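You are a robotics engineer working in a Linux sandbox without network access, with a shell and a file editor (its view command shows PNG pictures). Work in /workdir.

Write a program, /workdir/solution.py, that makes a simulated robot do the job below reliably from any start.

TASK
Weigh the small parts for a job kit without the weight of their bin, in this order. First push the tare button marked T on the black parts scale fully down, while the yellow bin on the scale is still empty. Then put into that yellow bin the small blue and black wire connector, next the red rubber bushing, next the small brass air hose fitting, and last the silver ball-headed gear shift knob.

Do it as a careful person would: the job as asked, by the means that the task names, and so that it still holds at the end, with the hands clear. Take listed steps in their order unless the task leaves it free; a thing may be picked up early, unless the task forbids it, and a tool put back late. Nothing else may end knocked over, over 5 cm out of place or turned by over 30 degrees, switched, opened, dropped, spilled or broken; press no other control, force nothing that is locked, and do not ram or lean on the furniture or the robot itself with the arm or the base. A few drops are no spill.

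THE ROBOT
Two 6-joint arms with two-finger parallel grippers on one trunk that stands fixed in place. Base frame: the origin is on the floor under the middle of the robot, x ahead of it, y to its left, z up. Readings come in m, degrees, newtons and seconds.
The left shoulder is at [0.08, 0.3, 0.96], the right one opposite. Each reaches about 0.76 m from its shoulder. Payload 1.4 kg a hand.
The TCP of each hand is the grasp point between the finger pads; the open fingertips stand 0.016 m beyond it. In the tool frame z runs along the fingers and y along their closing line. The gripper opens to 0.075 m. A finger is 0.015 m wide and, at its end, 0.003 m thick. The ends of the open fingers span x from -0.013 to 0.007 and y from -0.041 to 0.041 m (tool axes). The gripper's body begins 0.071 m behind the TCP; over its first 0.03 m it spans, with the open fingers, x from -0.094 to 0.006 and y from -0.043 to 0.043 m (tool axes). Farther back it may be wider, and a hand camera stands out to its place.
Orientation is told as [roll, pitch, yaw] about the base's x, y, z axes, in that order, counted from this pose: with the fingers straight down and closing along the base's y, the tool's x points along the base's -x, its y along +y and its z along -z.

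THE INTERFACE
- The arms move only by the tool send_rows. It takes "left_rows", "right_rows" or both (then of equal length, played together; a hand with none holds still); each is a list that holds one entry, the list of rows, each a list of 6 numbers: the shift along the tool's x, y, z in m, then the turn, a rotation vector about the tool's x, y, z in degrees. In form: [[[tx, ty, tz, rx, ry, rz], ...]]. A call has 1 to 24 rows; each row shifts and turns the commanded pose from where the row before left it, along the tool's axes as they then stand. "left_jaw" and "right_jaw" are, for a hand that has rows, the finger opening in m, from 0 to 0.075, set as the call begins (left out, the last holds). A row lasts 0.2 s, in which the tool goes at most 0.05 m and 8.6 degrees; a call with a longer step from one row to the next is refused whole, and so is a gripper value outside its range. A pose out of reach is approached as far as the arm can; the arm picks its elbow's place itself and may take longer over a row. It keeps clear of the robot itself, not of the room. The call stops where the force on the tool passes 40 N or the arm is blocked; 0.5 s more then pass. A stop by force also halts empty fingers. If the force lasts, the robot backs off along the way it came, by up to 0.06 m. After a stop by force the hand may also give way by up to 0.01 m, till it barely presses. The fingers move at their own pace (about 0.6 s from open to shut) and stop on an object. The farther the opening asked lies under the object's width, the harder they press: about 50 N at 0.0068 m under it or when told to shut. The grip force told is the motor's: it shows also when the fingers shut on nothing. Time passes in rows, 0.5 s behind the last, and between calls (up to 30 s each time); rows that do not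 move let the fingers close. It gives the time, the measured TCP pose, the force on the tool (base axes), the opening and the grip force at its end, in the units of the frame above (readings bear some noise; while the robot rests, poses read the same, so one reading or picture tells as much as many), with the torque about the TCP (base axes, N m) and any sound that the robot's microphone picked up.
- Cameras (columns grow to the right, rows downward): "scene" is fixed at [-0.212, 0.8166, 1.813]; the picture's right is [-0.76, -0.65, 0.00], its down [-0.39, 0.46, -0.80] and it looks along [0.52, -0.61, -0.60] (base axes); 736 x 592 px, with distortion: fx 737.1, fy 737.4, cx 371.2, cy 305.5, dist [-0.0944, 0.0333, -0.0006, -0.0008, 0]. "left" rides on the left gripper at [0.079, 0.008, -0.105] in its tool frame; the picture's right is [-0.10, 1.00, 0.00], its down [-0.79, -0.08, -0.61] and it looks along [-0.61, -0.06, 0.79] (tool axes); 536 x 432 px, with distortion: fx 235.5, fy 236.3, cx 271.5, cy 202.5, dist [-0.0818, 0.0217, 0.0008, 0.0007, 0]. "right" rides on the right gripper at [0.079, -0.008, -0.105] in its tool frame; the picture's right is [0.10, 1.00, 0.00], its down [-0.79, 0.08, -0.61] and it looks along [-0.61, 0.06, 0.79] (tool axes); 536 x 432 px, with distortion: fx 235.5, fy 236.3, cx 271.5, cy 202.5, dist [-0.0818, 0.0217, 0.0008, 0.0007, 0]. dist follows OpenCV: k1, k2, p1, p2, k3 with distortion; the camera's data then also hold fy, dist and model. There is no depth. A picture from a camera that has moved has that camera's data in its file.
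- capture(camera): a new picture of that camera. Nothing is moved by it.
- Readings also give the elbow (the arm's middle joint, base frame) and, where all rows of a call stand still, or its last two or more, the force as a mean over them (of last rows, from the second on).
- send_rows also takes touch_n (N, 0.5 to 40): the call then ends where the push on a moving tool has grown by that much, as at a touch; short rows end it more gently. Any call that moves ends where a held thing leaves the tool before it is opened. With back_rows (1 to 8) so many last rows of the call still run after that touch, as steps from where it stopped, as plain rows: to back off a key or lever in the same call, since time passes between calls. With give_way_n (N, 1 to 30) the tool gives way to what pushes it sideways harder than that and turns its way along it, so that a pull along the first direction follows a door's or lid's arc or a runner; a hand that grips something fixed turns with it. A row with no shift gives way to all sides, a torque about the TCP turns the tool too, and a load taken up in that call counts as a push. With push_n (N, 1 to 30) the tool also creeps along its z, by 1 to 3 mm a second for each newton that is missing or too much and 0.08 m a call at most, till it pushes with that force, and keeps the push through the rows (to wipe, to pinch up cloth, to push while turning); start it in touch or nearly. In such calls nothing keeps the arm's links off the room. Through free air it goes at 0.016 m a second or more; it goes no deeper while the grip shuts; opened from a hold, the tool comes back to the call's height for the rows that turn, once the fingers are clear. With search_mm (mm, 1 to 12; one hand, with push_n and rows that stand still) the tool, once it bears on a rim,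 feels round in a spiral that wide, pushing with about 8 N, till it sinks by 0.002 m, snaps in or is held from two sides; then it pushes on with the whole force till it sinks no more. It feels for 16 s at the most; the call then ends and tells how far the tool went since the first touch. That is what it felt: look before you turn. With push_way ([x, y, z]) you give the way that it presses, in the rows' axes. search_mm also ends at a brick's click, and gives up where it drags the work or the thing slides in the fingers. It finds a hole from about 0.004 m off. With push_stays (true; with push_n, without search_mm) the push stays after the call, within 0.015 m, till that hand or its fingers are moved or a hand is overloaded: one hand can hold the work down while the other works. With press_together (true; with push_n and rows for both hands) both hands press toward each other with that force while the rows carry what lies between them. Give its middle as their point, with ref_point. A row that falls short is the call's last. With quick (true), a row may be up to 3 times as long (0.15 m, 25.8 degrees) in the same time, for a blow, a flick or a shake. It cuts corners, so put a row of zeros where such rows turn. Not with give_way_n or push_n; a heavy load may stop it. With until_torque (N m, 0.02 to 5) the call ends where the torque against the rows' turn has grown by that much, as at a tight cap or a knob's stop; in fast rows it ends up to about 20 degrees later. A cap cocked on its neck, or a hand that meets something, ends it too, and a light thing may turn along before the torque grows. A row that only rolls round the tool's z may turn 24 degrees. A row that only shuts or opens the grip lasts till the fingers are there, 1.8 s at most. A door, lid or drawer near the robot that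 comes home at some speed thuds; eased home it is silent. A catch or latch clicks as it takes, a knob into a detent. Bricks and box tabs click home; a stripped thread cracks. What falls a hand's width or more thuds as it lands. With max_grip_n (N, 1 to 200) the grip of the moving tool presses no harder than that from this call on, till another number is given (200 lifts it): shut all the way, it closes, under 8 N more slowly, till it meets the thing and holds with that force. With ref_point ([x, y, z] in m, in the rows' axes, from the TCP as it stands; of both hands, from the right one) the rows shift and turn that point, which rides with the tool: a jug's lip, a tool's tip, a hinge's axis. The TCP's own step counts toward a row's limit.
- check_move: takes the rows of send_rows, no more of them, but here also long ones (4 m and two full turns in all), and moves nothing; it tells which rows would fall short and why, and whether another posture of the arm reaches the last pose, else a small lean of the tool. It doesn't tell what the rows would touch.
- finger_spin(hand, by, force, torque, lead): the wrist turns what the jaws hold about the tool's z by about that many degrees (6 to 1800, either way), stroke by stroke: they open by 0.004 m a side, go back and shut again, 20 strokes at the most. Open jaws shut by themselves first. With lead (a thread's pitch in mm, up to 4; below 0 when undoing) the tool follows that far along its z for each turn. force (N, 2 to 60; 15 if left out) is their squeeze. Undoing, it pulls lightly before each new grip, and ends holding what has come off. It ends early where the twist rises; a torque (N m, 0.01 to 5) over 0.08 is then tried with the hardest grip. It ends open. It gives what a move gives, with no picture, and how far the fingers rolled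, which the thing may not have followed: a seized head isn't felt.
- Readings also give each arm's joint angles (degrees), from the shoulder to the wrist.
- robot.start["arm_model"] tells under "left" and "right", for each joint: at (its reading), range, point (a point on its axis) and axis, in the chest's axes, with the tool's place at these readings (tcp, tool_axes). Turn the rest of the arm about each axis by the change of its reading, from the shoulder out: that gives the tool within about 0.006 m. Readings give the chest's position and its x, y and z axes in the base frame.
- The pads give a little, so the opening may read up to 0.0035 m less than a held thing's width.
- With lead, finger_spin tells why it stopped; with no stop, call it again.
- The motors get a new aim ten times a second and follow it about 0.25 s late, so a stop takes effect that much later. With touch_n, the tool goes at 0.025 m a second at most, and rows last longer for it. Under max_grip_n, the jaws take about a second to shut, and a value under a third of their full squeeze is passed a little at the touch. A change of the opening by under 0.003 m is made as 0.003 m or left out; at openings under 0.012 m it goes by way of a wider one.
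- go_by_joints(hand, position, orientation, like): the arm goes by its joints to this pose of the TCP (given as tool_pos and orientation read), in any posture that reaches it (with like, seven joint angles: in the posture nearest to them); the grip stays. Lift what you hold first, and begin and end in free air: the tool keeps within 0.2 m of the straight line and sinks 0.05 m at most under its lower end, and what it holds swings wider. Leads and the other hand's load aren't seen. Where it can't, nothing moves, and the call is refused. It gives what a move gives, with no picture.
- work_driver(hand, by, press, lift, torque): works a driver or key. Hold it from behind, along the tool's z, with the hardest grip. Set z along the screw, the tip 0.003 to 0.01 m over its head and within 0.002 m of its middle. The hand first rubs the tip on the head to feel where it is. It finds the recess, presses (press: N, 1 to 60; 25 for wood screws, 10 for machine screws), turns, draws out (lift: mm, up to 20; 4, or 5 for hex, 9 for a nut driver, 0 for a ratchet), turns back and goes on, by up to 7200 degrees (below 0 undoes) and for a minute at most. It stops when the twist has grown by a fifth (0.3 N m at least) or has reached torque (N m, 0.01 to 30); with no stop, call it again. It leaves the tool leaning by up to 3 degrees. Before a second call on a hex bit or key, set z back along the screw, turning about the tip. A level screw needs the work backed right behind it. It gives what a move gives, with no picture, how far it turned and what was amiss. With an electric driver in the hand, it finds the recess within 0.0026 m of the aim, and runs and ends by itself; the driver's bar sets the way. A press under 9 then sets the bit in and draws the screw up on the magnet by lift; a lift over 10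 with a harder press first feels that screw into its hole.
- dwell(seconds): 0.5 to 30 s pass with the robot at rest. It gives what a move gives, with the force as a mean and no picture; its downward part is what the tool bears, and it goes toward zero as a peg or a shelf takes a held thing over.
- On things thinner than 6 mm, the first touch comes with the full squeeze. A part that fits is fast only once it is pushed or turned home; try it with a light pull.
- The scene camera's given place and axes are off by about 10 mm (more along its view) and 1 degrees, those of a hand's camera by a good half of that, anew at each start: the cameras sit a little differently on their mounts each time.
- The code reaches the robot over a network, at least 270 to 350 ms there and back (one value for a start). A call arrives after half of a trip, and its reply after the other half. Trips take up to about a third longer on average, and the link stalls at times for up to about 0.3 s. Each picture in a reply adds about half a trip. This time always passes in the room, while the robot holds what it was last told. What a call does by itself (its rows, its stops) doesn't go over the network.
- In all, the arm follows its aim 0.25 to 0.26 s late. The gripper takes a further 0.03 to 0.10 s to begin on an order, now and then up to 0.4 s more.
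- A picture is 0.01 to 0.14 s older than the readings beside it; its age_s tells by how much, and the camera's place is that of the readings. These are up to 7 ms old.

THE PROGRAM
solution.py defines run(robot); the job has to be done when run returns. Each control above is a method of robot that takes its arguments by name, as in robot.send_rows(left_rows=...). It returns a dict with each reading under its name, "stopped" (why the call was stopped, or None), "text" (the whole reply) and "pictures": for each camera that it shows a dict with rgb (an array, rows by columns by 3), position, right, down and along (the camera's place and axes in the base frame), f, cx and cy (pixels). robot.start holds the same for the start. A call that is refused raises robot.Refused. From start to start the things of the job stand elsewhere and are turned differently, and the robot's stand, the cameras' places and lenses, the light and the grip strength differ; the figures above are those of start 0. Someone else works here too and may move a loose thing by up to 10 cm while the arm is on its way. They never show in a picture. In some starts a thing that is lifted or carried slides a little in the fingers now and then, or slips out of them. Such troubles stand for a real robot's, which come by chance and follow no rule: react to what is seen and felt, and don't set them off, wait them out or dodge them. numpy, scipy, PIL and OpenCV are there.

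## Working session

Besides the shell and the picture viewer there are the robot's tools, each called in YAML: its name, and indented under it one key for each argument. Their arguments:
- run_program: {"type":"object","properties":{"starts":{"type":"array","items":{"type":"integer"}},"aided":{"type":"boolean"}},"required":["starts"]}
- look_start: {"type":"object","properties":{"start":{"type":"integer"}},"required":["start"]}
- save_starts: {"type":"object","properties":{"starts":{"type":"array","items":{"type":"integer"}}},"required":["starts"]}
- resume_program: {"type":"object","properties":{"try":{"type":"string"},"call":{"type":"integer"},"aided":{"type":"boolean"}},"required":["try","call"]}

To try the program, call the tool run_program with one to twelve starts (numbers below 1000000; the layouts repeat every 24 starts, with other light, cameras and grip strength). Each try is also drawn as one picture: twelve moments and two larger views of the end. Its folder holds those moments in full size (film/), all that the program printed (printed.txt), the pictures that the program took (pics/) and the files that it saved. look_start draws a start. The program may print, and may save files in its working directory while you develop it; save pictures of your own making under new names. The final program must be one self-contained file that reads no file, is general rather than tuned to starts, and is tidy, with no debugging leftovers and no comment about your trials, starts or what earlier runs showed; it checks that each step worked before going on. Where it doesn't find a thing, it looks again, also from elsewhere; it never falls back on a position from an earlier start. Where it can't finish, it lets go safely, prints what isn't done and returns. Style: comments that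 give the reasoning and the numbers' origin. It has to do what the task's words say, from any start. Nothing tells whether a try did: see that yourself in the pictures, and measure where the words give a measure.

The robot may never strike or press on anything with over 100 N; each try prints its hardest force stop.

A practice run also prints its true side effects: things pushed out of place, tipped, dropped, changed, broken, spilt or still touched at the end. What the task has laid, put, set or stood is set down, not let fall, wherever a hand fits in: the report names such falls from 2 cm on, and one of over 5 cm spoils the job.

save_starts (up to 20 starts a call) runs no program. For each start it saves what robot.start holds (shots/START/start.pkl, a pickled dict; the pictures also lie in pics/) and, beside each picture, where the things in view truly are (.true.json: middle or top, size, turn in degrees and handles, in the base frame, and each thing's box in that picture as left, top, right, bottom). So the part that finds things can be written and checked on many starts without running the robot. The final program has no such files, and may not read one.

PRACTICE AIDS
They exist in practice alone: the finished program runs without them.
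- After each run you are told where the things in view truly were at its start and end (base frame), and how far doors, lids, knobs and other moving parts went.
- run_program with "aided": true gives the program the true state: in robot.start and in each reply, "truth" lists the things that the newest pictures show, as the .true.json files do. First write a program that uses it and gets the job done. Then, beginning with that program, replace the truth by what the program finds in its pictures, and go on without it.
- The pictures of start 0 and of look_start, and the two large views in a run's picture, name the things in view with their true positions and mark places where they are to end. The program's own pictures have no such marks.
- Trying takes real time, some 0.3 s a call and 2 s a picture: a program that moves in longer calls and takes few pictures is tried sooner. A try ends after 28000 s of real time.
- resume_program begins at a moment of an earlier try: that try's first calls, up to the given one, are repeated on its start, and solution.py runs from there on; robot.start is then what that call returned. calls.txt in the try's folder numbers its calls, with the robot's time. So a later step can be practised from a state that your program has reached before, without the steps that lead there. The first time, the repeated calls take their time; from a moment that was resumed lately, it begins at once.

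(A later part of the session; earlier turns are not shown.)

```bash
cd /workdir; cat src/40_parts.py src/50_vision.py
```

```text
# ----------------------------------------------------------------- the parts

def block(xs, ys, zs):
    return grid(*(np.linspace(low, high, 2 + int((high - low) / 0.009))
                  for low, high in (xs, ys, zs)))


def rod(*rings):
    """Points of a round body, from (x, z, diameter) of its level cross sections."""
    angles = np.linspace(0, 2 * np.pi, 12, endpoint=False)
    return np.concatenate([np.c_[x + width / 2 * np.cos(angles), width / 2 * np.sin(angles),
                                 np.full(12, z)] for x, z, width in rings])


# A grip: the point between the pads, the part's width there, and a price for
# being less secure. The jaws close along `along` (flat faces) or square to
# `around` (round bodies); a ball has neither.
Grip = namedtuple("Grip", "point width price along around", defaults=(0.0, None, None))
# The price of grips at an end of a part, for when it has fallen against a wall.
LAST_RESORT = 6.0


@dataclass(eq=False)
class Kind:
    """What is known of one part, in its own frame; z = 0 is its underside."""

    name: str
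    pieces: list  # convex, each as a cloud of points
    rests: list  # the ways it can lie, as rotation vectors in degrees
    grips: list
    low_middle: float  # height of its middle when it lies
    spot: float  # its preferred place along the bin
    sure: float  # a match that other things on the bench hardly reach
    coloured: int = 2  # so many pieces, from the first, show its colour
    gap: int = 1  # mm; highlights and holes up to this size count as coloured
    halo: int = 30  # mm; its colour within this distance speaks against a match
    pivot: tuple = None  # the point by which it is found; else its middle

    def __post_init__(self):
        self.body = np.concatenate(self.pieces)
        self.middle = (self.body.min(0) + self.body.max(0)) / 2
        self.pivot = self.middle if self.pivot is None else np.array(self.pivot)


X_AXIS, Y_AXIS, Z_AXIS = np.eye(3)
BALL_RADIUS, BALL_HEIGHT, STEM_END = 0.016, 0.018, 0.056

# Sizes were measured in calibrated hand-camera pictures.
# The spots fill the bin from the back, so that the hand which comes in over the
# low front never has to pass over a part.
CONNECTOR = Kind(
    "wire connector",
    pieces=[block((-0.0255, -0.001), (-0.0085, 0.0085), (0, 0.011)),
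            rod((0.018, 0.013, 0.0075), (0.020, 0.023, 0.0075), (0.022, 0.033, 0.0075)),
            block((-0.001, 0.023), (-0.01, 0.01), (0, 0.013))],
    rests=[(0, 0, 0), (90, 0, 0), (-90, 0, 0), (0, 155, 0)],
    grips=[Grip((0.004, 0, 0.007), 0.020, along=Y_AXIS),
           Grip((-0.001, 0, 0.007), 0.049, 0.6, along=X_AXIS),
           Grip((0.002, 0, 0.007), 0.013, 0.3, along=Z_AXIS),
           Grip((0.0205, 0, 0.025), 0.008, 1.2, around=Z_AXIS),
           Grip((-0.016, 0, 0.006), 0.017, LAST_RESORT, along=Y_AXIS),
           Grip((-0.016, 0, 0.006), 0.011, LAST_RESORT, along=Z_AXIS)],
    low_middle=0.012, spot=-0.06, sure=0.58)
BUSHING = Kind(
    "rubber bushing",
    pieces=[rod((0, 0, 0.016), (0, 0, 0.037), (0, 0.004, 0.037)),
            rod((0, 0.004, 0.032), (0, 0.015, 0.032), (0, 0.027, 0.032), (0, 0.027, 0.016))],
    rests=[(0, 0, 0), (180, 0, 0), (0, 96, 0)],
    grips=[Grip((0, 0, 0.015), 0.033, around=Z_AXIS),
           Grip((0, 0, 0.021), 0.033, 0.3, around=Z_AXIS),
           Grip((0, 0, 0.0135), 0.027, 0.1, along=Z_AXIS)],
    low_middle=0.0135, spot=-0.025, sure=0.78, gap=17)
FITTING = Kind(
    "air fitting",
    pieces=[rod((0, 0, 0.0175), (0, 0.010, 0.0175)),
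            rod((0, 0.010, 0.012), (0, 0.020, 0.012), (0, 0.030, 0.0105), (0, 0.038, 0.008))],
    rests=[(0, 0, 0), (0, 97, 0)],
    grips=[Grip((0, 0, 0.017), 0.012, around=Z_AXIS),
           Grip((0, 0, 0.026), 0.011, 0.4, around=Z_AXIS),
           Grip((0, 0, 0.033), 0.010, LAST_RESORT, around=Z_AXIS),
           Grip((0, 0, 0.006), 0.018, LAST_RESORT, around=Z_AXIS),
           Grip((0, 0, 0.019), 0.038, LAST_RESORT, along=Z_AXIS)],
    low_middle=0.012, spot=0.015, sure=0.73, gap=13, halo=10)
KNOB = Kind(
    "shift knob",
    pieces=[rod(*[(0, BALL_HEIGHT + BALL_RADIUS * np.sin(angle), 2 * BALL_RADIUS * np.cos(angle))
                  for angle in np.radians([-75, -40, 0, 40, 75])]),
            block((0.015, STEM_END), (-0.004, 0.004), (0.003, 0.017)),
            block((-0.01, 0.01), (-0.01, 0.01), (0, 0.003))],
    rests=[(0, 0, 0), (80, 0, 0), (-80, 0, 0)],
    grips=[Grip((0, 0, BALL_HEIGHT), 2 * BALL_RADIUS),
           Grip((0.03, 0, 0.01), 0.008, 2 * LAST_RESORT, along=Y_AXIS),
           Grip((0.03, 0, 0.01), 0.014, 2 * LAST_RESORT, along=Z_AXIS)],
    low_middle=0.015, spot=0.055, sure=0.68, pivot=(0, 0, BALL_HEIGHT))
JOB_ORDER = [CONNECTOR, BUSHING, FITTING, KNOB]

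# ------------------------------------------------------------- finding things

def support(bin_frame, points):
    """Height of what lies under the points: bin floor, scale plate or bench."""
    x, y, _ = np.moveaxis(into(bin_frame, points), -1, 0)
    return np.select([(abs(x) < BIN_HALF_WIDTH) & (abs(y) < BIN_HALF_LENGTH),
                      (x > SCALE_X[0]) & (x < SCALE_X[1]) & (abs(y) < SCALE_Y[1])],
                     [BIN_FLOOR, PLATE], BENCH)


def in_bin(bin_frame, points):
    return support(bin_frame, points) == BIN_FLOOR


def at_hand(bin_frame, points):
    """Whether points lie on the stretch of bench that the hands can work on. The
    scale stands 1 cm from the bench's edge."""
    x, y, _ = np.moveaxis(into(bin_frame, points), -1, 0)
    return (x > SCALE_X[0] - 0.025) & (x < 0.2) & (abs(y) < 0.5)


def resting(kind, rest, x, y, yaw, level):
    """The frame of a part that lies in one of its ways, its pivot over x, y."""
    rotation = turn([0, 0, yaw]) @ turn(np.radians(rest))
    pivot = rotation @ kind.pivot
    return pose(rotation, [x - pivot[0], y - pivot[1], level - (kind.body @ rotation[2]).min()])


def likeness(kind, rgb, inside):
    """How much each pixel's colour is the part's, from 0 to 1.

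    Measured hues (degrees) and saturations: bushing -2 to 5 and over 0.7; fitting
    30 to 40 and over 0.73; wood about 40 and 0.53; bin about 46 and 0.9. The
    connector has 220 to 230 and over 0.6, but inside the bin, where the light is
    yellow, it is only just bluer than red.
    """
    rgb = rgb.astype(np.float32)
    hue, saturation, value = cv2.split(cv2.cvtColor(rgb, cv2.COLOR_RGB2HSV))
    saturation = saturation * value / (value + 8)  # dark pixels are mostly noise

    def within(low, high, fade):
        off = abs((hue - (low + high) / 2 + 180) % 360 - 180) - (high - low) / 2
        return np.clip(1 - off / fade, 0, 1)

    if kind is CONNECTOR and inside:
        return np.clip(0.4 + 2.5 * (rgb[..., 2] - rgb[..., 0]) / (value + 8), 0, 1)
    if kind is CONNECTOR:
        return within(218, 245, 12) * np.clip(saturation / 0.65, 0, 1)
    if kind is BUSHING:
        return within(-4, 8, 14) * np.clip(saturation / 0.4 - 0.8, 0, 1)
    return (within(26, 33, 12) if inside else within(27, 40, 12)) * np.clip(saturation / 0.8, 0, 1)


class Patch:
    """The surroundings of a spot in a picture, straightened, at 1 mm a pixel."""

    def __init__(self, picture, spot, bin_frame, half):
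        self.eye, self.half = picture.frame[:3, 3], half
        self.distance = np.linalg.norm(spot - self.eye)
        toward = unit(spot - self.eye)
        right = unit(np.cross(toward, UP))
        self.axes = np.c_[right, np.cross(toward, right), toward]
        steps = np.arange(-half, half + 1) * 0.001
        plane = spot + steps[None, :, None] * right + steps[:, None, None] * self.axes[:, 1]
        source = picture.project(plane)
        self.rgb = cv2.remap(picture.rgb, source.astype(np.float32), None, cv2.INTER_LINEAR,
                             borderMode=cv2.BORDER_REPLICATE)
        self.shown = (picture.shows(source)
                      & ~behind_bin(bin_frame, self.eye, plane, 0.02)).astype(np.float32)

    def pixels(self, points):
        local = (points - self.eye) @ self.axes
        return local[..., :2] / local[..., 2:] * self.distance * 1000 + self.half


class ColourPatch(Patch):
    """Judges a pose by how well the part's outline covers its colour."""

    def __init__(self, kind, picture, spot, bin_frame):
        super().__init__(picture, spot, bin_frame, 45)
        self.kind = kind
        like = likeness(kind, self.rgb, in_bin(bin_frame, spot))
        # Wood and bin are somewhat like brass, so the surroundings set the zero.
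        ground = cv2.medianBlur((like * 255).astype(np.uint8), 75 if kind is BUSHING else 51) / 255
        like = np.clip(2 * (like - ground) / (1.05 - ground) - 0.4, 0, 1).astype(np.float32)
        # Closing bridges the highlights on brass and the bushing's bore.
        gap = cv2.getStructuringElement(cv2.MORPH_ELLIPSE, (kind.gap, kind.gap))
        like = cv2.morphologyEx(like, cv2.MORPH_OPEN, np.ones((3, 3), np.uint8))
        self.evidence = cv2.morphologyEx(like, cv2.MORPH_CLOSE, gap) * self.shown

    def paint(self, frame):
        """Where the part shows its colour; nearer pieces cover farther ones."""
        image = np.zeros(self.shown.shape, np.uint8)
        pieces = [out_of(frame, piece) for piece in self.kind.pieces]
        for k in np.argsort([-np.linalg.norm(piece.mean(0) - self.eye) for piece in pieces]):
            hull = cv2.convexHull((self.pixels(pieces[k]) * 16).astype(np.int32))
            cv2.fillConvexPoly(image, hull, int(k < self.kind.coloured), shift=4)
        return image.astype(np.float32)

    def pull(self, frame):
        """The level shift, of up to 25 mm, that lays the part on the most colour."""
        cover = cv2.matchTemplate(np.pad(self.evidence, 25), self.paint(frame), cv2.TM_CCORR)
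        ray = self.axes @ np.r_[(np.array(cv2.minMaxLoc(cover)[3]) - 25) / 1000, self.distance]
        straight = self.axes[:, 2] * self.distance
        return (ray * straight[2] / ray[2] - straight)[:2]

    def match(self, frame):
        painted = self.paint(frame)
        common = np.vdot(painted, self.evidence)
        # A third of what is out of sight counts as amiss, so glimpses rank low.
        expected = (2 * np.vdot(painted, self.shown) + painted.sum()) / 3
        around = cv2.dilate(painted, np.ones((2 * self.kind.halo + 1,) * 2, np.uint8))
        return common / (np.vdot(around, self.evidence) + expected - common + 1)


CIRCLE = np.c_[np.cos(np.arange(24) * np.pi / 12), np.sin(np.arange(24) * np.pi / 12)]


class Shading:
    """Cues for the knob, which mirrors its surroundings and has no fixed colour.
    They hardly depend on brightness or contrast."""

    def __init__(self, rgb, shown):
        rgb = rgb.astype(np.float32)
        image = cv2.GaussianBlur(np.log(rgb + 20), (0, 0), 0.9)
        dx, dy = (cv2.Sobel(image, -1, *order, scale=1 / 8) for order in ((1, 0), (0, 1)))
        slope = np.sqrt((dx * dx + dy * dy).mean(2)) + 1e-6
        # The slope's direction as a doubled angle, so that its sign drops out.
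        scale = shown / (slope * (slope + 0.03))
        self.cosine, self.sine = (dx * dx - dy * dy).mean(2) * scale, (2 * dx * dy).mean(2) * scale
        self.light = image.mean(2)
        self.grey = np.clip(2.2 - 4 * np.ptp(rgb, axis=2) / (rgb.max(2) + 8), 0, 1) * shown
        self.red, self.shown = likeness(BUSHING, rgb, False), shown.astype(np.float32)

    def edge(self, pixels, normals):
        """Near 1 on an edge with that normal, near -1 on one across it."""
        x, y = np.moveaxis(unit(normals), -1, 0)
        return sample(self.cosine, pixels) * (x * x - y * y) + sample(self.sine, pixels) * 2 * x * y

    def ball(self, centre, rim, inside):
        """How much a circle, with rim as offsets from its centre, looks like the
        ball: brightest in the middle, shaded in rings, and grey unless it mirrors
        the inside of the bin. Red rings are the bushing or printed digits."""
        def ring(image, share):
            return sample(image, centre + share * rim)

        rings = sum(self.edge(centre + share * rim, rim) for share in (1, 0.8, 0.55))
        dome = np.tanh((ring(self.light, 0.35) - ring(self.light, 0.85)) / 0.15)
        colour = np.where(inside, ring(self.shown, 0.4).mean(-1), ring(self.grey, 0.4).mean(-1))
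        return (rings + dome).mean(-1) / 3 * colour * (1 - ring(self.red, 0.7).mean(-1)) ** 2


class KnobPatch(Patch):
    """Judges a pose of the knob by its ball and by the edges of its stem."""

    def __init__(self, _, picture, spot, bin_frame):
        super().__init__(picture, spot, bin_frame, 70)
        self.shading, self.inside = Shading(self.rgb, self.shown), in_bin(bin_frame, spot)

    def pull(self, _):
        return np.zeros(2)

    def match(self, frame):
        centre, radius = self.pixels(out_of(frame, KNOB.pivot)), BALL_RADIUS * 1000
        stem_pixels = self.pixels(out_of(frame, KNOB.pieces[1]))
        corners = cv2.convexHull(stem_pixels.astype(np.float32))[:, 0]
        sides = np.roll(corners, -1, 0) - corners
        points = corners + np.linspace(0.05, 0.95, 8)[:, None, None] * sides
        off_ball = np.linalg.norm(points - centre, axis=2) > radius + 2
        weight = np.linalg.norm(sides, axis=1) * off_ball
        stem = self.shading.edge(points, sides[:, ::-1] * [1, -1])
        # The added weight keeps a stem that would lie hidden from scoring by luck.
        return (0.8 * self.shading.ball(centre, radius * CIRCLE, self.inside)
                + 0.4 * (stem * weight).sum() / (weight.sum() + 200))


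def patch_of(kind, picture, spot, bin_frame):
    return (KnobPatch if kind is KNOB else ColourPatch)(kind, picture, spot, bin_frame)


Sighting = namedtuple("Sighting", "match frame")


def fit_part(kind, pictures, spot, bin_frame):
    """The resting pose near a spot that agrees best with all the pictures."""
    patches = [patch_of(kind, picture, spot, bin_frame) for picture in pictures]
    level = support(bin_frame, spot)
    fits = []
    for rest in kind.rests:
        def match(place, rest=rest):
            frame = resting(kind, rest, *place, level)
            return np.mean([patch.match(frame) for patch in patches])

        guesses = []
        for yaw in np.radians(np.arange(0, 360, 10)):
            pull = patches[-1].pull(resting(kind, rest, *spot[:2], yaw, level))
            guesses.append(np.r_[spot[:2] + pull, yaw])
        for guess in sorted(guesses, key=match)[-3:]:
            value, place = climb(match, guess, np.array([0.003, 0.003, 0.15]))
            # The first way of lying is the usual one, and wins a close race.
            fits.append(Sighting(value - 0.03 * (rest != kind.rests[0]),
                                 resting(kind, rest, *place, level)))
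    return max(fits, key=lambda fit: fit.match)


def aim_at(kind, picture, frame, bin_frame):
    """The pose shifted, square to the line of sight, onto the part as pictured."""
    patch = patch_of(kind, picture, out_of(frame, kind.pivot), bin_frame)

    def merit(shift):
        # The pose is already good to a few mm, so a shift has to earn its way.
        return patch.match(shifted(frame, patch.axes[:, :2] @ shift)) - shift @ shift / 0.02 ** 2

    start = max(grid(*[np.arange(-0.012, 0.0121, 0.002)] * 2), key=merit)
    frame = shifted(frame, patch.axes[:, :2] @ climb(merit, start, np.array([0.001, 0.001]))[1])
    return Sighting(patch.match(frame), frame)


def coloured_spots(kind, picture, bin_frame):
    """Places of blobs that have the part's colour and about its size."""
    spots = []
    for inside in (False, True):
        mask = (likeness(kind, picture.rgb, inside) > (0.8 if kind is FITTING else 0.6))
        mask = cv2.morphologyEx((mask & (picture.hidden == 0)).astype(np.uint8), cv2.MORPH_CLOSE,
                                np.ones((3, 3), np.uint8))
        _, _, stats, middles = cv2.connectedComponentsWithStats(mask)
        for count, pixel in zip(stats[1:, cv2.CC_STAT_AREA], middles[1:]):
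            for level in (BIN_FLOOR, PLATE, BENCH):
                spot = picture.on_level(pixel, level + 0.012)[0]
                if support(bin_frame, spot) >= level:
                    break
            area = count * (into(picture.frame, spot)[2] / picture.focal[0]) ** 2
            if (count > 12 and 0.4e-4 < area < 25e-4 and at_hand(bin_frame, spot)
                    and in_bin(bin_frame, spot) == inside
                    and not behind_bin(bin_frame, picture.frame[:3, 3], spot)):
                spots.append(spot)
    return spots


def ball_spots(picture, bin_frame):
    """The few places where a grey ball of the knob's size is likeliest to lie."""
    xs, ys = np.arange(-0.15, 0.2, 0.003), np.arange(-0.5, 0.5, 0.003)
    spots = out_of(bin_frame, grid(xs, ys, [0]))
    spots[:, 2] = support(bin_frame, spots) + BALL_HEIGHT
    eye, score = picture.frame[:3, 3], np.zeros(len(spots))
    near = (picture.shows(picture.project(spots), 8) & ~behind_bin(bin_frame, eye, spots)
            & (np.linalg.norm(spots - eye, axis=1) < 0.55))
    toward = unit(spots[near] - eye)
    right = unit(np.cross(toward, UP))
    rim = BALL_RADIUS * CIRCLE @ np.stack([right, np.cross(toward, right)], 1)
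    centres = picture.project(spots[near, None])
    score[near] = Shading(picture.rgb, picture.hidden == 0).ball(
        centres, picture.project(spots[near, None] + rim) - centres, in_bin(bin_frame, spots[near]))
    peaks = score == ndimage.maximum_filter(score.reshape(len(xs), -1), 11).ravel()
    return [spots[k] for k in np.argsort(-score * peaks)[:3] if score[k] > 0.33]


def find_part(kind, picture, bin_frame):
    """All sightings of a part in one picture, the best first."""
    spots = (ball_spots(picture, bin_frame) if kind is KNOB
             else coloured_spots(kind, picture, bin_frame))
    return sorted((fit_part(kind, [picture], spot, bin_frame) for spot in spots),
                  key=lambda sighting: -sighting.match)


Panel = namedtuple("Panel", "button text text_width legible")


def read_scale(picture, bin_frame):
    """The top of the T button and the width of the display's text, or None."""
    # The strip of the plate before the bin, seen from above at 0.5 mm a pixel and
    # at the height of the button's top, 3 mm over the plate.
    xs, ys = np.arange(-0.065, -0.145, -0.0005), np.arange(0.07, -0.11, -0.0005)
    points = out_of(bin_frame, grid(xs, ys, [0.003])).reshape(len(xs), len(ys), 3)
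    pixels = picture.project(points)
    shown = picture.shows(pixels)
    pale = sample(picture.rgb.min(2).astype(np.float32), pixels) * shown

    def seek(image, template):
        _, likeness, _, (column, row) = cv2.minMaxLoc(
            cv2.matchTemplate(image, template, cv2.TM_CCOEFF_NORMED))
        return likeness, row + len(template) // 2, column + template.shape[1] // 2

    # The display is a pale window of 24 by 61 mm on the black plate.
    window_seen, row, column = seek(pale[:, :260], np.pad(np.ones((48, 122), np.float32), 8))
    window = np.s_[row - 20:row + 21, column - 57:column + 58]
    text = pale[window]
    darkest = text[4:-4, 2:-2].min(0)
    ink = np.flatnonzero(darkest < (np.percentile(darkest, 95) + darkest.min()) / 2)
    # The white T, 10 mm high and 9 mm wide, stands 55 mm to the right of the
    # window's middle, and is sought within 6 mm of there.
    letter = np.zeros((37, 37), np.float32)
    letter[9:13, 10:27] = letter[9:28, 17:20] = 1
    near = np.s_[row - 30:row + 31, column + 80:column + 141]
    letter_seen, row, column = seek(pale[near], cv2.GaussianBlur(letter, (0, 0), 2))
    if window_seen < 0.55 or letter_seen < 0.6 or len(ink) == 0 or not shown[window].all():
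        return None
    # On fewer pixels than this the digits run together.
    legible = ConvexHull(pixels[window].reshape(-1, 2)).volume > 550
    return Panel(points[near][row, column], text, np.ptp(ink) * 0.0005, legible)


def text_change(first, second):
    """How much two pictures of the display differ, over the worst digit."""
    first, second = (cv2.GaussianBlur(panel.text, (0, 0), 1.0) for panel in (first, second))
    second = second[4:-4, 14:-14]
    column, row = cv2.minMaxLoc(cv2.matchTemplate(first, second, cv2.TM_CCOEFF_NORMED))[3]
    first = first[row:row + second.shape[0], column:column + second.shape[1]]
    first, second = ((text - text.mean()) / text.std() for text in (first, second))
    return ndimage.uniform_filter1d(((first - second) ** 2).mean(0), 19).max()
```

```bash
cd /workdir; cat src/60_planning.py src/70_hand.py
```

```text
# ------------------------------------------------------------------- planning

# Poses are ranked by a price: a sum of penalties, each scaled so that a price
# of 1 stands for a flaw that is still harmless.

# The camera's housing reaches 0.016 to 0.018 m from the lens, and is taken as a ball.
CAMERA_HOUSING = 0.018 * unit(np.delete(grid(*[[-1, 0, 1]] * 3), 13, 0))
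# A ledge that has stopped the hand is taken to leave room up to here.
UNDER_LEDGE = BENCH + 0.08


class Terrain:
    """Height map of the bench, the scale, the bin and the given parts, with the
    area that is known to be clear: from the robot up to the given spots, and
    short of the ledges, each given by the x and y of its near edge."""

    CELL, CORNER, SHAPE = 0.002, np.array([-0.2, -1.0]), (700, 1000)

    def __init__(self, bin_frame, parts, clear_spots, ledges):
        self.bin_frame, self.parts = bin_frame, list(parts)
        self.clear_spots, self.ledges, self.swollen = clear_spots, ledges, {}
        self.height = np.full(self.SHAPE, BENCH, np.float32)
        x, y = grid(np.arange(*SCALE_X, 0.001), np.arange(-0.1, 0.1, 0.001)).T
        inset = np.minimum(BIN_HALF_WIDTH - abs(x), BIN_HALF_LENGTH - abs(y))
        z = np.select([inset > BIN_WALL, inset > 0, abs(y) < SCALE_Y[1]],
                      [BIN_WALL, rim_height(y), 0], -1)
        self.add(out_of(bin_frame, np.c_[x, y, z]))
        for kind, frame in self.parts:
            for piece in kind.pieces:
                # Lines between all pairs of its points fill a convex piece.
                pairs = out_of(frame, piece)
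                self.add(np.linspace(pairs[:, None], pairs[None], 9).reshape(-1, 3))

    def without(self, kind):
        return Terrain(self.bin_frame, [part for part in self.parts if part[0] is not kind],
                       self.clear_spots, self.ledges)

    @cached_property
    def beyond(self):
        """Each cell's distance from the clear area. There is a hand's width beside
        a part, and more toward the robot, but things may overhang just past it."""
        edge = out_of(self.bin_frame, [SCALE_X[0] - 0.01, 0, 0])[0]
        spots = np.r_[self.clear_spots, out_of(self.bin_frame, BIN_CORNERS)][:, :2]
        depth = spots[:, :1] - edge
        corners = np.concatenate([spots + way for sign in (-1, 1) for way in (
            [0, sign * 0.05], depth * [-1, sign * 0.35] + [0, sign * 0.05])])
        unknown = np.ones(self.SHAPE, np.uint8)
        unknown[:round((edge - self.CORNER[0]) / self.CELL)] = 0
        cv2.fillConvexPoly(unknown, cv2.convexHull(
            np.rint((corners - self.CORNER)[:, ::-1] / self.CELL).astype(np.int32)), 0)
        return cv2.distanceTransform(unknown, cv2.DIST_L2, 5).reshape(-1) * self.CELL

    def trespass(self, points):
        """How far the points (last axis but one) reach out of the clear area. Down
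        on the bench it is 2 cm wider, as the parts themselves take that room."""
        x, y, z = np.moveaxis(points, -1, 0)
        out = self.beyond.take(self.cells(points), mode="clip") - np.clip(BENCH + 0.06 - z, 0, 0.02)
        for edge, middle in self.ledges:
            out = np.maximum(out, (x - edge) * (z > UNDER_LEDGE) * (abs(y - middle) < 0.1))
        return np.clip(out, 0, None).max(-1)

    def cells(self, points):
        cell = np.rint((points[..., :2] - self.CORNER) / self.CELL).astype(np.int32)
        return cell[..., 0] * self.SHAPE[1] + cell[..., 1]

    def add(self, points):
        np.maximum.at(self.height.reshape(-1), self.cells(points), points[:, 2])

    def sunk(self, points, margin):
        """How far the deepest point (last axis but one) lies under the top of
        anything within the margin beside it."""
        if margin not in self.swollen:
            size = 2 * round(margin / self.CELL) + 1
            disc = cv2.getStructuringElement(cv2.MORPH_ELLIPSE, (size, size))
            self.swollen[margin] = cv2.dilate(self.height, disc).reshape(-1)
        tops = self.swollen[margin].take(self.cells(points), mode="clip")
        return (tops - points[..., 2]).max(-1)


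def hand_points(opening, lens):
    """Points on fingers, gripper body, camera and its stalk, in tool axes; close
    enough together that a wall with its margins cannot pass between them."""
    levels = np.r_[0.016, 0.013, np.arange(0.010, -0.072, -0.008)]
    shell = block((-0.094, 0.007), (-0.048, 0.048), (-0.10, -0.071))
    on_edge = ((shell == shell.min(0)) | (shell == shell.max(0))).sum(1) >= 2
    stalk = np.linspace([0, 0, -0.115], lens + [0.008, 0, -0.008], 10)
    return np.concatenate([finger_points(opening, sign, levels, 3) for sign in (-1, 1)]
                          + [shell[on_edge], stalk, lens + CAMERA_HOUSING]).astype(np.float32)


class Attitudes:
    """A fan of hand orientations for working near one place.

    The arm reaches the bench only with the fingers leaning outward, by up to 60
    degrees, and the camera then hangs under the hand; so every grasp and every
    release is found by search. Each orientation is held both as it will be read
    (for the reach) and as it will truly be (for everything else).
    """

    def __init__(self, pose_filter, place, headings, tilts, rolls):
        self.chain = pose_filter.chain
        outward = place - self.chain.root
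        bearing = np.degrees(np.arctan2(outward[1], outward[0]))
        self.angles = grid(headings, tilts, rolls)
        self.veer, self.tilt, self.roll = self.angles.T
        angles = self.angles + [bearing, 0, 0]
        read = np.tile(pose(np.eye(3), place), (len(angles), 1, 1))
        read[:, :3, :3] = (Rotation.from_euler("ZY", angles[:, :2] * [1, -1], degrees=True)
                           * Rotation.from_matrix(FINGERS_DOWN)
                           * Rotation.from_euler("Z", angles[:, 2:], degrees=True)).as_matrix()
        twist = pose_filter.effects(read) @ pose_filter.state
        self.read, self.shift = read[:, :3, :3], twist[:, :3]
        self.true = Rotation.from_rotvec(twist[:, 3:]).as_matrix() @ self.read

    def room(self, index, tcp):
        return self.chain.room(self.read[index], tcp - self.shift[index])

    def points(self, index, tcp, local):
        return (local @ self.true[index].swapaxes(-1, -2).astype(np.float32)
                + tcp[..., None, :].astype(np.float32))


def room_price(room):
    """Near a joint's limit there is little left for the last corrections."""
    return np.where(room < 4, np.inf, np.clip(18 - room, 0, None) / 20)


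Grasp = namedtuple("Grasp", "price tool width opening")


def plan_grasps(hand, kind, frame, terrain):
    """Collision-free grasps of a part, cheapest first and unlike each other."""
    fan = Attitudes(hand.filter, out_of(frame, kind.middle), np.arange(-72, 73, 4),
                    np.arange(6, 69, 2), np.arange(-96, 97, 8))
    closing = fan.true[:, :, 1]
    slant = np.degrees(np.arcsin(abs(closing[:, 2])))
    found, ceiling = [], np.inf
    for grip in kind.grips:
        skew = np.zeros(len(slant))
        if grip.along is not None:
            skew = np.degrees(np.arccos(np.minimum(abs(closing @ frame[:3, :3] @ grip.along), 1)))
        if grip.around is not None:
            skew = np.degrees(np.arcsin(abs(closing @ frame[:3, :3] @ grip.around)))
        base = (grip.price + (skew / 14) ** 2 + (slant / 16) ** 2 + (fan.veer / 60) ** 2
                + (fan.tilt / 70) ** 2 + np.where((skew < 20) & (slant < 25), 0, LAST_RESORT))
        # 12 mm of air on either side of the part, or 6 mm where it is tight; the
        # part sits on the pads' middle line, at the TCP or nearer the tips.
        for (air, air_price), (seat, seat_price) in product(
                [(0.012, 0), (0.006, 0.8)],
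                [((-0.004, 0, 0.001), 0), ((-0.002, 0, 0.006), 0.2), ((0, 0, 0.010), 0.7)]):
            index = np.flatnonzero((skew < 30) & (slant < 40) & (base < ceiling))
            opening = min(grip.width + 2 * air, FULLY_OPEN)
            tcp = out_of(frame, grip.point) - fan.true[index] @ seat
            near = fan.room(index, tcp) > 4
            tried, tcp = index[near], tcp[near]
            points = fan.points(tried, tcp, hand_points(opening, hand.lens))
            # The hand keeps 2.5 mm over what is under it; up to 4 mm of that
            # may be won by gripping higher.
            rise = np.clip(terrain.sunk(points, 0.002) + 0.0025, 0, None)
            tcp = tcp + rise[:, None] * UP
            tight = terrain.sunk(points, 0.006) > rise + 0.002
            price = (base[tried] + air_price + seat_price + rise / 0.004 + 0.5 * tight
                     + room_price(fan.room(tried, tcp))
                     + (terrain.trespass(points) / 0.005) ** 2)
            found += [Grasp(price[k], pose(fan.true[tried[k]], tcp[k]), grip.width, opening)
                      for k in np.argsort(price + 1e3 * (rise > 0.004))[:400]
                      if rise[k] <= 0.004 and price[k] < ceiling]
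            # A better release seldom makes up for more than this.
            ceiling = min((grasp.price + 3 for grasp in found), default=np.inf)
    chosen = []
    for grasp in sorted(found, key=lambda grasp: grasp.price):
        if len(chosen) == 30 or grasp.price > ceiling:
            break
        # Unlike: turned by some 15 degrees or shifted by 4 mm.
        if all(np.abs((grasp.tool - other.tool)[:3] / [0.25, 0.25, 0.25, 0.004]).max() > 1
               for other in chosen):
            chosen.append(grasp)
    return chosen


Release = namedtuple("Release", "price tool fall angles")
# The jaws open by this much to let go; more would only need room in the bin.
LET_GO = 0.012


class ReleasePlanner:
    """Where and how one hand can let a part go low inside the bin: anywhere in
    coarse steps, or in fine ones near an earlier answer."""

    def __init__(self, hand, terrain, width, near=None):
        self.terrain = terrain
        middle = out_of(terrain.bin_frame, [0, 0, 0.025])
        if near is None:
            spots = out_of(terrain.bin_frame, grid(
                np.arange(-0.04, 0.041, 0.008), np.arange(-0.075, 0.076, 0.01), [0.025]))
            angles = np.arange(-48, 49, 12), np.arange(8, 73, 4), np.arange(-108, 109, 12)
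        else:
            steps = np.arange(-3, 4)
            spots = [*near.tool[:2, 3], middle[2]] + grid(0.002 * steps, 0.002 * steps, [0])
            angles = near.angles[:, None] + np.outer([3, 1, 3], steps)
        self.fan = fan = Attitudes(hand.filter, middle, *angles)
        shape = hand_points(width + LET_GO, hand.lens)
        rows = []
        for k in range(len(fan.true)):
            tcp = spots[fan.room(k, spots - 0.01 * UP) > 4]
            # The camera alone rules out most, and is quickly tested.
            tcp = tcp[terrain.sunk(fan.points(k, tcp, hand.lens + CAMERA_HOUSING), 0.004) < 0.035]
            points = fan.points(k, tcp, shape)
            lowest = tcp[:, 2] + terrain.sunk(points, 0.004) + 0.003
            roomy = tcp[:, 2] + terrain.sunk(points, 0.010) + 0.003
            rows.append(np.c_[np.full(len(tcp), k), tcp[:, :2], lowest, roomy][
                lowest < BIN_FLOOR + 0.06])
        rows = np.concatenate(rows)
        self.index, self.tcp, self.roomy = rows[:, 0].astype(int), rows[:, 1:4], rows[:, 4]

    def best(self, kind, held):
        """The cheapest release of a part whose pose in the tool frame is held."""
        if len(self.index) == 0:
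            return None
        points = self.fan.points(self.index, self.tcp, out_of(held, kind.body).astype(np.float32))
        rise = np.clip(self.terrain.sunk(points, 0.006) + 0.001, 0, None)
        tcp = self.tcp + rise[:, None] * UP
        turned = self.fan.true[self.index]
        centre = into(self.terrain.bin_frame, tcp + turned @ out_of(held, kind.middle))
        fall = centre[:, 2] - BIN_WALL - kind.low_middle
        extent = abs(into(self.terrain.bin_frame, points)[..., :2]).max(1)
        inside = np.all(extent < np.array([BIN_HALF_WIDTH, BIN_HALF_LENGTH]) - 0.006, 1)
        tight = (np.clip(self.roomy - tcp[:, 2], 0, 0.01)
                 + np.clip(self.terrain.sunk(points, 0.012) - rise, 0, 0.01))
        # A fall of 2 cm is no longer setting down, hence the steep rise toward it.
        # Lying too far to the front takes room from the parts that follow.
        ahead = centre[:, 1] - kind.spot
        price = ((np.clip(fall, 0, None) / 0.011) ** 2 + tight / 0.012
                 + np.maximum(ahead / 0.025, -ahead / 0.08) + abs(centre[:, 0]) / 0.1
                 + (self.fan.veer[self.index] / 60) ** 2 + (self.fan.roll[self.index] / 150) ** 2
                 + room_price(self.fan.room(self.index, tcp)) + np.where(inside, 0, np.inf))
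        k = price.argmin()
        if price[k] == np.inf:
            return None
        return Release(price[k], pose(turned[k], tcp[k]), fall[k], self.fan.angles[self.index[k]])


def plan_release(hand, kind, held, terrain, width):
    """The best release for a part in the hand, or None."""
    release = None
    for _ in range(3):
        release = ReleasePlanner(hand, terrain, width, release).best(kind, held)
        if release is None:
            break
    return release


def plan_transfer(hand, kind, frame, terrain, failed):
    """The grasp that is cheapest together with the release it allows, or None.
    Grasps turned much like one of the failed ones cost more."""
    emptied, planners = terrain.without(kind), {}
    best, least = None, np.inf
    for grasp in plan_grasps(hand, kind, frame, terrain):
        price = grasp.price + 2 * sum(
            np.linalg.norm(twist_between(grasp.tool, other.tool)[3:]) < 0.35 for other in failed)
        if price >= least:
            continue
        if grasp.width not in planners:
            planners[grasp.width] = ReleasePlanner(hand, emptied, grasp.width)
        release = planners[grasp.width].best(kind, np.linalg.inv(grasp.tool) @ frame)
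        if release and price + release.price < least:
            least = price + release.price
            best = grasp._replace(price=least)
    return best


def plan_press(hand, button, terrain):
    """The most upright pose with the shut fingertips on the button, or None."""
    fan = Attitudes(hand.filter, button, np.arange(-24, 25, 8), np.arange(10, 61, 3),
                    np.arange(-48, 49, 12))
    index = np.arange(len(fan.true))
    tcp = button - fan.true @ FINGERTIP
    shape = hand_points(0, hand.lens)
    behind_tips = fan.points(index, tcp, shape[shape[:, 2] < -0.01])
    price = (fan.tilt / 30 + (fan.veer / 30) ** 2 + (fan.roll / 40) ** 2
             + room_price(fan.room(index, tcp))
             + np.where(terrain.sunk(behind_tips, 0.012) < -0.008, 0, np.inf))
    k = price.argmin()
    return pose(fan.true[k], tcp[k]) if price[k] < np.inf else None


def plan_view(hand, targets, terrain):
    """The pose from which the hand's camera sees most of the target points."""
    centre = targets.mean(0)
    fan = Attitudes(hand.filter, centre, np.arange(-30, 31, 15), np.arange(20, 61, 10),
                    np.arange(-100, 101, 25))
    places = centre + grid(np.arange(-0.24, 0.03, 0.03), np.arange(-0.18, 0.19, 0.03),
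                           [0.12, 0.15, 0.18, 0.21])
    shape = hand_points(FULLY_OPEN, hand.lens)[::4]
    best, least = None, np.inf
    for k, axes in enumerate(fan.true):
        tcp = places[fan.room(k, places) > 10]
        points = fan.points(k, tcp, shape)
        tcp = tcp[(terrain.sunk(points, 0.02) < -0.025) & (terrain.trespass(points) < 0.005)]
        eyes = (tcp + axes @ hand.lens)[:, None]
        seen = hand.blank.shows(hand.blank.pixels((targets - eyes) @ axes @ hand.mount[:3, :3]), 15)
        seen &= ~behind_bin(terrain.bin_frame, eyes, targets)
        # Among equals, the steeper and the less twisted view is taken.
        price = (unit(centre - eyes[:, 0])[:, 2] / 4 - seen.mean(1)
                 + (fan.roll[k] / 400) ** 2 + (fan.veer[k] / 200) ** 2)
        if len(price) and price.min() < least:
            best, least = pose(axes, tcp[price.argmin()]), price.min()
    return best

# -------------------------------------------------------------------- a hand

# In free air the tool trails its command by less than this, so no more is made
# up for. Staying still higher above it means that the hand bears on something.
MOST_LAG = np.r_[[0.015] * 3, np.radians([2.0] * 3)]
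RESTING_LAG = 0.02
# The thinnest place that is gripped is 8 mm wide, and may read 3.5 mm less.
THINNEST_HOLD = 0.003


class Interrupted(Exception):
    """A step went wrong; the caller backs off, looks and tries again."""


class Blocked(Interrupted):
    """The hand has come to rest on something on its way down."""


class Hand:
    """One arm with its gripper and camera."""

    def __init__(self, robot, side):
        self.robot, self.side, self.reply = robot, side, robot.start
        self.sign = 1 if side == "left" else -1
        self.chain = Chain(robot.start, side)
        self.command = self.read
        # The first picture stands for the camera when a view is planned.
        self.blank = Picture(robot.start["pictures"][side])
        self.told = np.linalg.inv(self.read) @ self.blank.frame
        self.blank.hidden = hand_silhouette(self.blank, self.told, FULLY_OPEN)
        self.balance = white_balance(self.blank.rgb)
        self.mount, self.filter, self.terrain = self.told, None, None
        self.cargo = np.zeros((0, 3))  # points of the held part, in tool axes
        self.last_held_at = None

    @property
    def read(self):
        turned = Rotation.from_euler("xyz", self.reply[self.side + "_orientation"], degrees=True)
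        return pose(turned.as_matrix() @ FINGERS_DOWN, self.reply[self.side + "_tool_pos"])

    @property
    def true(self):
        return self.filter.true(self.read)

    @property
    def opening(self):
        return self.reply[self.side + "_width"]

    @property
    def lens(self):
        return self.mount[:3, 3]

    @property
    def holding(self):
        return len(self.cargo) > 0

    def lookout(self, inward):
        """A read pose high over the bench's edge, turned toward the other hand by
        so many degrees, from which the camera sees this side of the bench."""
        bearing = -self.sign * inward
        place = self.chain.root + turn([0, 0, np.radians(bearing)]) @ [0.36, 0, 0]
        return pose(hand_axes(bearing, 33, 0), [*place[:2], BENCH + 0.2])

    def send(self, rows, jaw=None, **options):
        if jaw is not None:
            options[self.side + "_jaw"] = float(np.clip(jaw, 0, FULLY_OPEN))
        try:
            self.reply = self.robot.send_rows(**{self.side + "_rows": [rows]}, **options)
        except self.robot.Refused as refusal:
            self.command = self.read
            raise Interrupted(refusal) from refusal
        trouble = self.reply["stopped"] or ""
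        if self.holding:
            self.last_held_at = self.true
            # The robot tells of a loss before the jaws have had time to close.
            if self.opening < THINNEST_HOLD or "left the tool" in trouble:
                self.cargo, trouble = self.cargo[:0], "the part has slipped out"
        if trouble:
            self.command = self.read
            raise Interrupted(trouble)

    def set_jaws(self, opening, **options):
        self.send([[0.0] * 6], opening, **options)

    def follow(self, path, pace=0.03, jaw=None):
        """Command the poses one after the other; pace is in metres per row."""
        rows = []
        for goal in path:
            twist = twist_between(self.command, goal)
            # The hand sways when a nearly straight elbow moves briskly, so a row
            # changes its bend by a twelfth at most.
            bends = [max(self.chain.angles(tool)[2], 8) for tool in (self.command, goal)]
            count = 1 + int(max(np.linalg.norm(twist[:3]) / pace, 12 * np.ptp(np.log(bends)),
                                np.degrees(np.linalg.norm(twist[3:])) / 7))
            for _ in range(count):
                to_tool = self.command[:3, :3].T / count
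                rows.append([*(to_tool @ twist[:3]).tolist(),
                             *np.degrees(to_tool @ twist[3:]).tolist()])
                self.command = nudged(self.command, twist / count)
        for first in range(0, len(rows), 24):
            self.send(rows[first:first + 24], jaw)

    def snapshot(self):
        """A picture whose pose rests on the readings alone, and those readings."""
        picture = Picture(self.robot.capture(camera=self.side)["pictures"][self.side])
        picture.rgb = cv2.transform(picture.rgb, self.balance)
        read = picture.frame @ np.linalg.inv(self.told)
        picture.frame = read @ self.mount
        picture.hidden = hand_silhouette(picture, self.mount, self.opening)
        cargo = picture.pixels(into(self.mount, self.cargo)).round().astype(np.int32)
        if self.holding:
            cv2.fillConvexPoly(picture.hidden, cv2.convexHull(cargo), 1)
        return picture, read

    def calibrate(self):
        """Rise from below the bench's top and find how the camera really sits, by
        the outline of the fingers against the wall."""
        self.follow([pose(FINGERS_DOWN, [0.3, 0.3 * self.sign, 1.0])], 0.04, FULLY_OPEN)
        best = 0.5
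        for heading in (0, -20, 20):
            self.follow([pose(hand_axes(heading * self.sign, 62, 0),
                              [0.4, 0.3 * self.sign, 1.22])], 0.04)
            mount, share = fit_mount(self.told, [(self.snapshot()[0], self.opening)])
            if share > best:
                self.mount, best = mount, share
            if share > 0.8:
                break

    def look(self):
        """A picture with its true pose; the bin in it, if any, corrects the filter."""
        picture, read = self.snapshot()
        self.filter.correct(picture, read, self.mount)
        return picture

    def outline(self, tool, opening=0.0):
        """True places of points on the hand and its load, for a read pose."""
        shape = np.r_[hand_points(max(opening, self.opening), self.lens), self.cargo]
        return out_of(self.filter.true(tool), shape)

    def drawn_in(self, tool, allowed):
        """A read pose, drawn toward the arm's root by what it trespasses too much."""
        excess = np.clip(self.terrain.trespass(self.outline(tool)) - allowed, 0, 0.06)
        return shifted(tool, -excess * unit((tool[:3, 3] - self.chain.root) * [1, 1, 0]))

    def raised(self, tool, height):
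        """A read pose, lifted so that the fingertips stay clear of any overhang."""
        return self.drawn_in(self.chain.lifted(tool, height),
                             self.terrain.trespass(self.outline(tool)))

    def travel(self, goal, terrain, hover=0.0, jaw=None):
        """Go by the joints to at least hover above a read pose, with 2 cm or more to
        spare beside and under the hand. Tells how high above it the hand has come."""
        self.terrain = terrain
        first, last = self.chain.angles(self.command), self.chain.angles(goal)
        count = 2 + int(abs(last - first).max() / 2.5)
        allowed = np.linspace(terrain.trespass(self.outline(self.command)),
                              terrain.trespass(self.outline(goal)), count)
        steps = [self.drawn_in(self.chain.forward(angles), limit)
                 for angles, limit in zip(np.linspace(first, last, count), allowed)]
        need = terrain.sunk(np.array([self.outline(step, jaw or 0) for step in steps]), 0.02)
        # The soft arm dips as it sets off, so an empty hand starts higher; a part
        # is carried low, so that it would not fall far.
        need += np.linspace(0.02 if self.holding else 0.04, 0.02, count)
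        need[-1] = max(need[-1], hover)
        # One hump: the hand rises early and comes down late.
        need = ndimage.maximum_filter1d(np.clip(need, 0, None), 7, mode="nearest")
        heights = np.minimum(np.maximum.accumulate(need), np.maximum.accumulate(need[::-1])[::-1])
        path = [self.raised(step, height) for step, height in zip(steps, heights)]
        if heights[0] > 0.005:
            self.follow(path[:1], 0.015)
        self.follow(path[2:-1:2] + path[-1:], jaw=jaw)
        return heights[-1]

    def lower(self, goal, height):
        """Come down to a height above a true pose. The soft joints trail their
        command by up to a centimetre, but steadily while the way stays the same,
        so the present lag is added."""
        lag = np.clip(twist_between(self.read, self.command), -MOST_LAG, MOST_LAG)
        self.follow([nudged(self.raised(self.filter.to_read(goal), height), lag)], 0.01)
        if self.read[2, 3] - self.command[2, 3] > RESTING_LAG:
            raise Blocked("the hand has come to rest on something")

    def rise(self, height):
        self.follow([self.raised(self.command, height)], 0.015)

    def let_go(self, opening):
        """Open the jaws so far and rise clear of what they held."""
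        self.cargo = self.cargo[:0]
        self.set_jaws(opening)
        self.rise(0.05)
```

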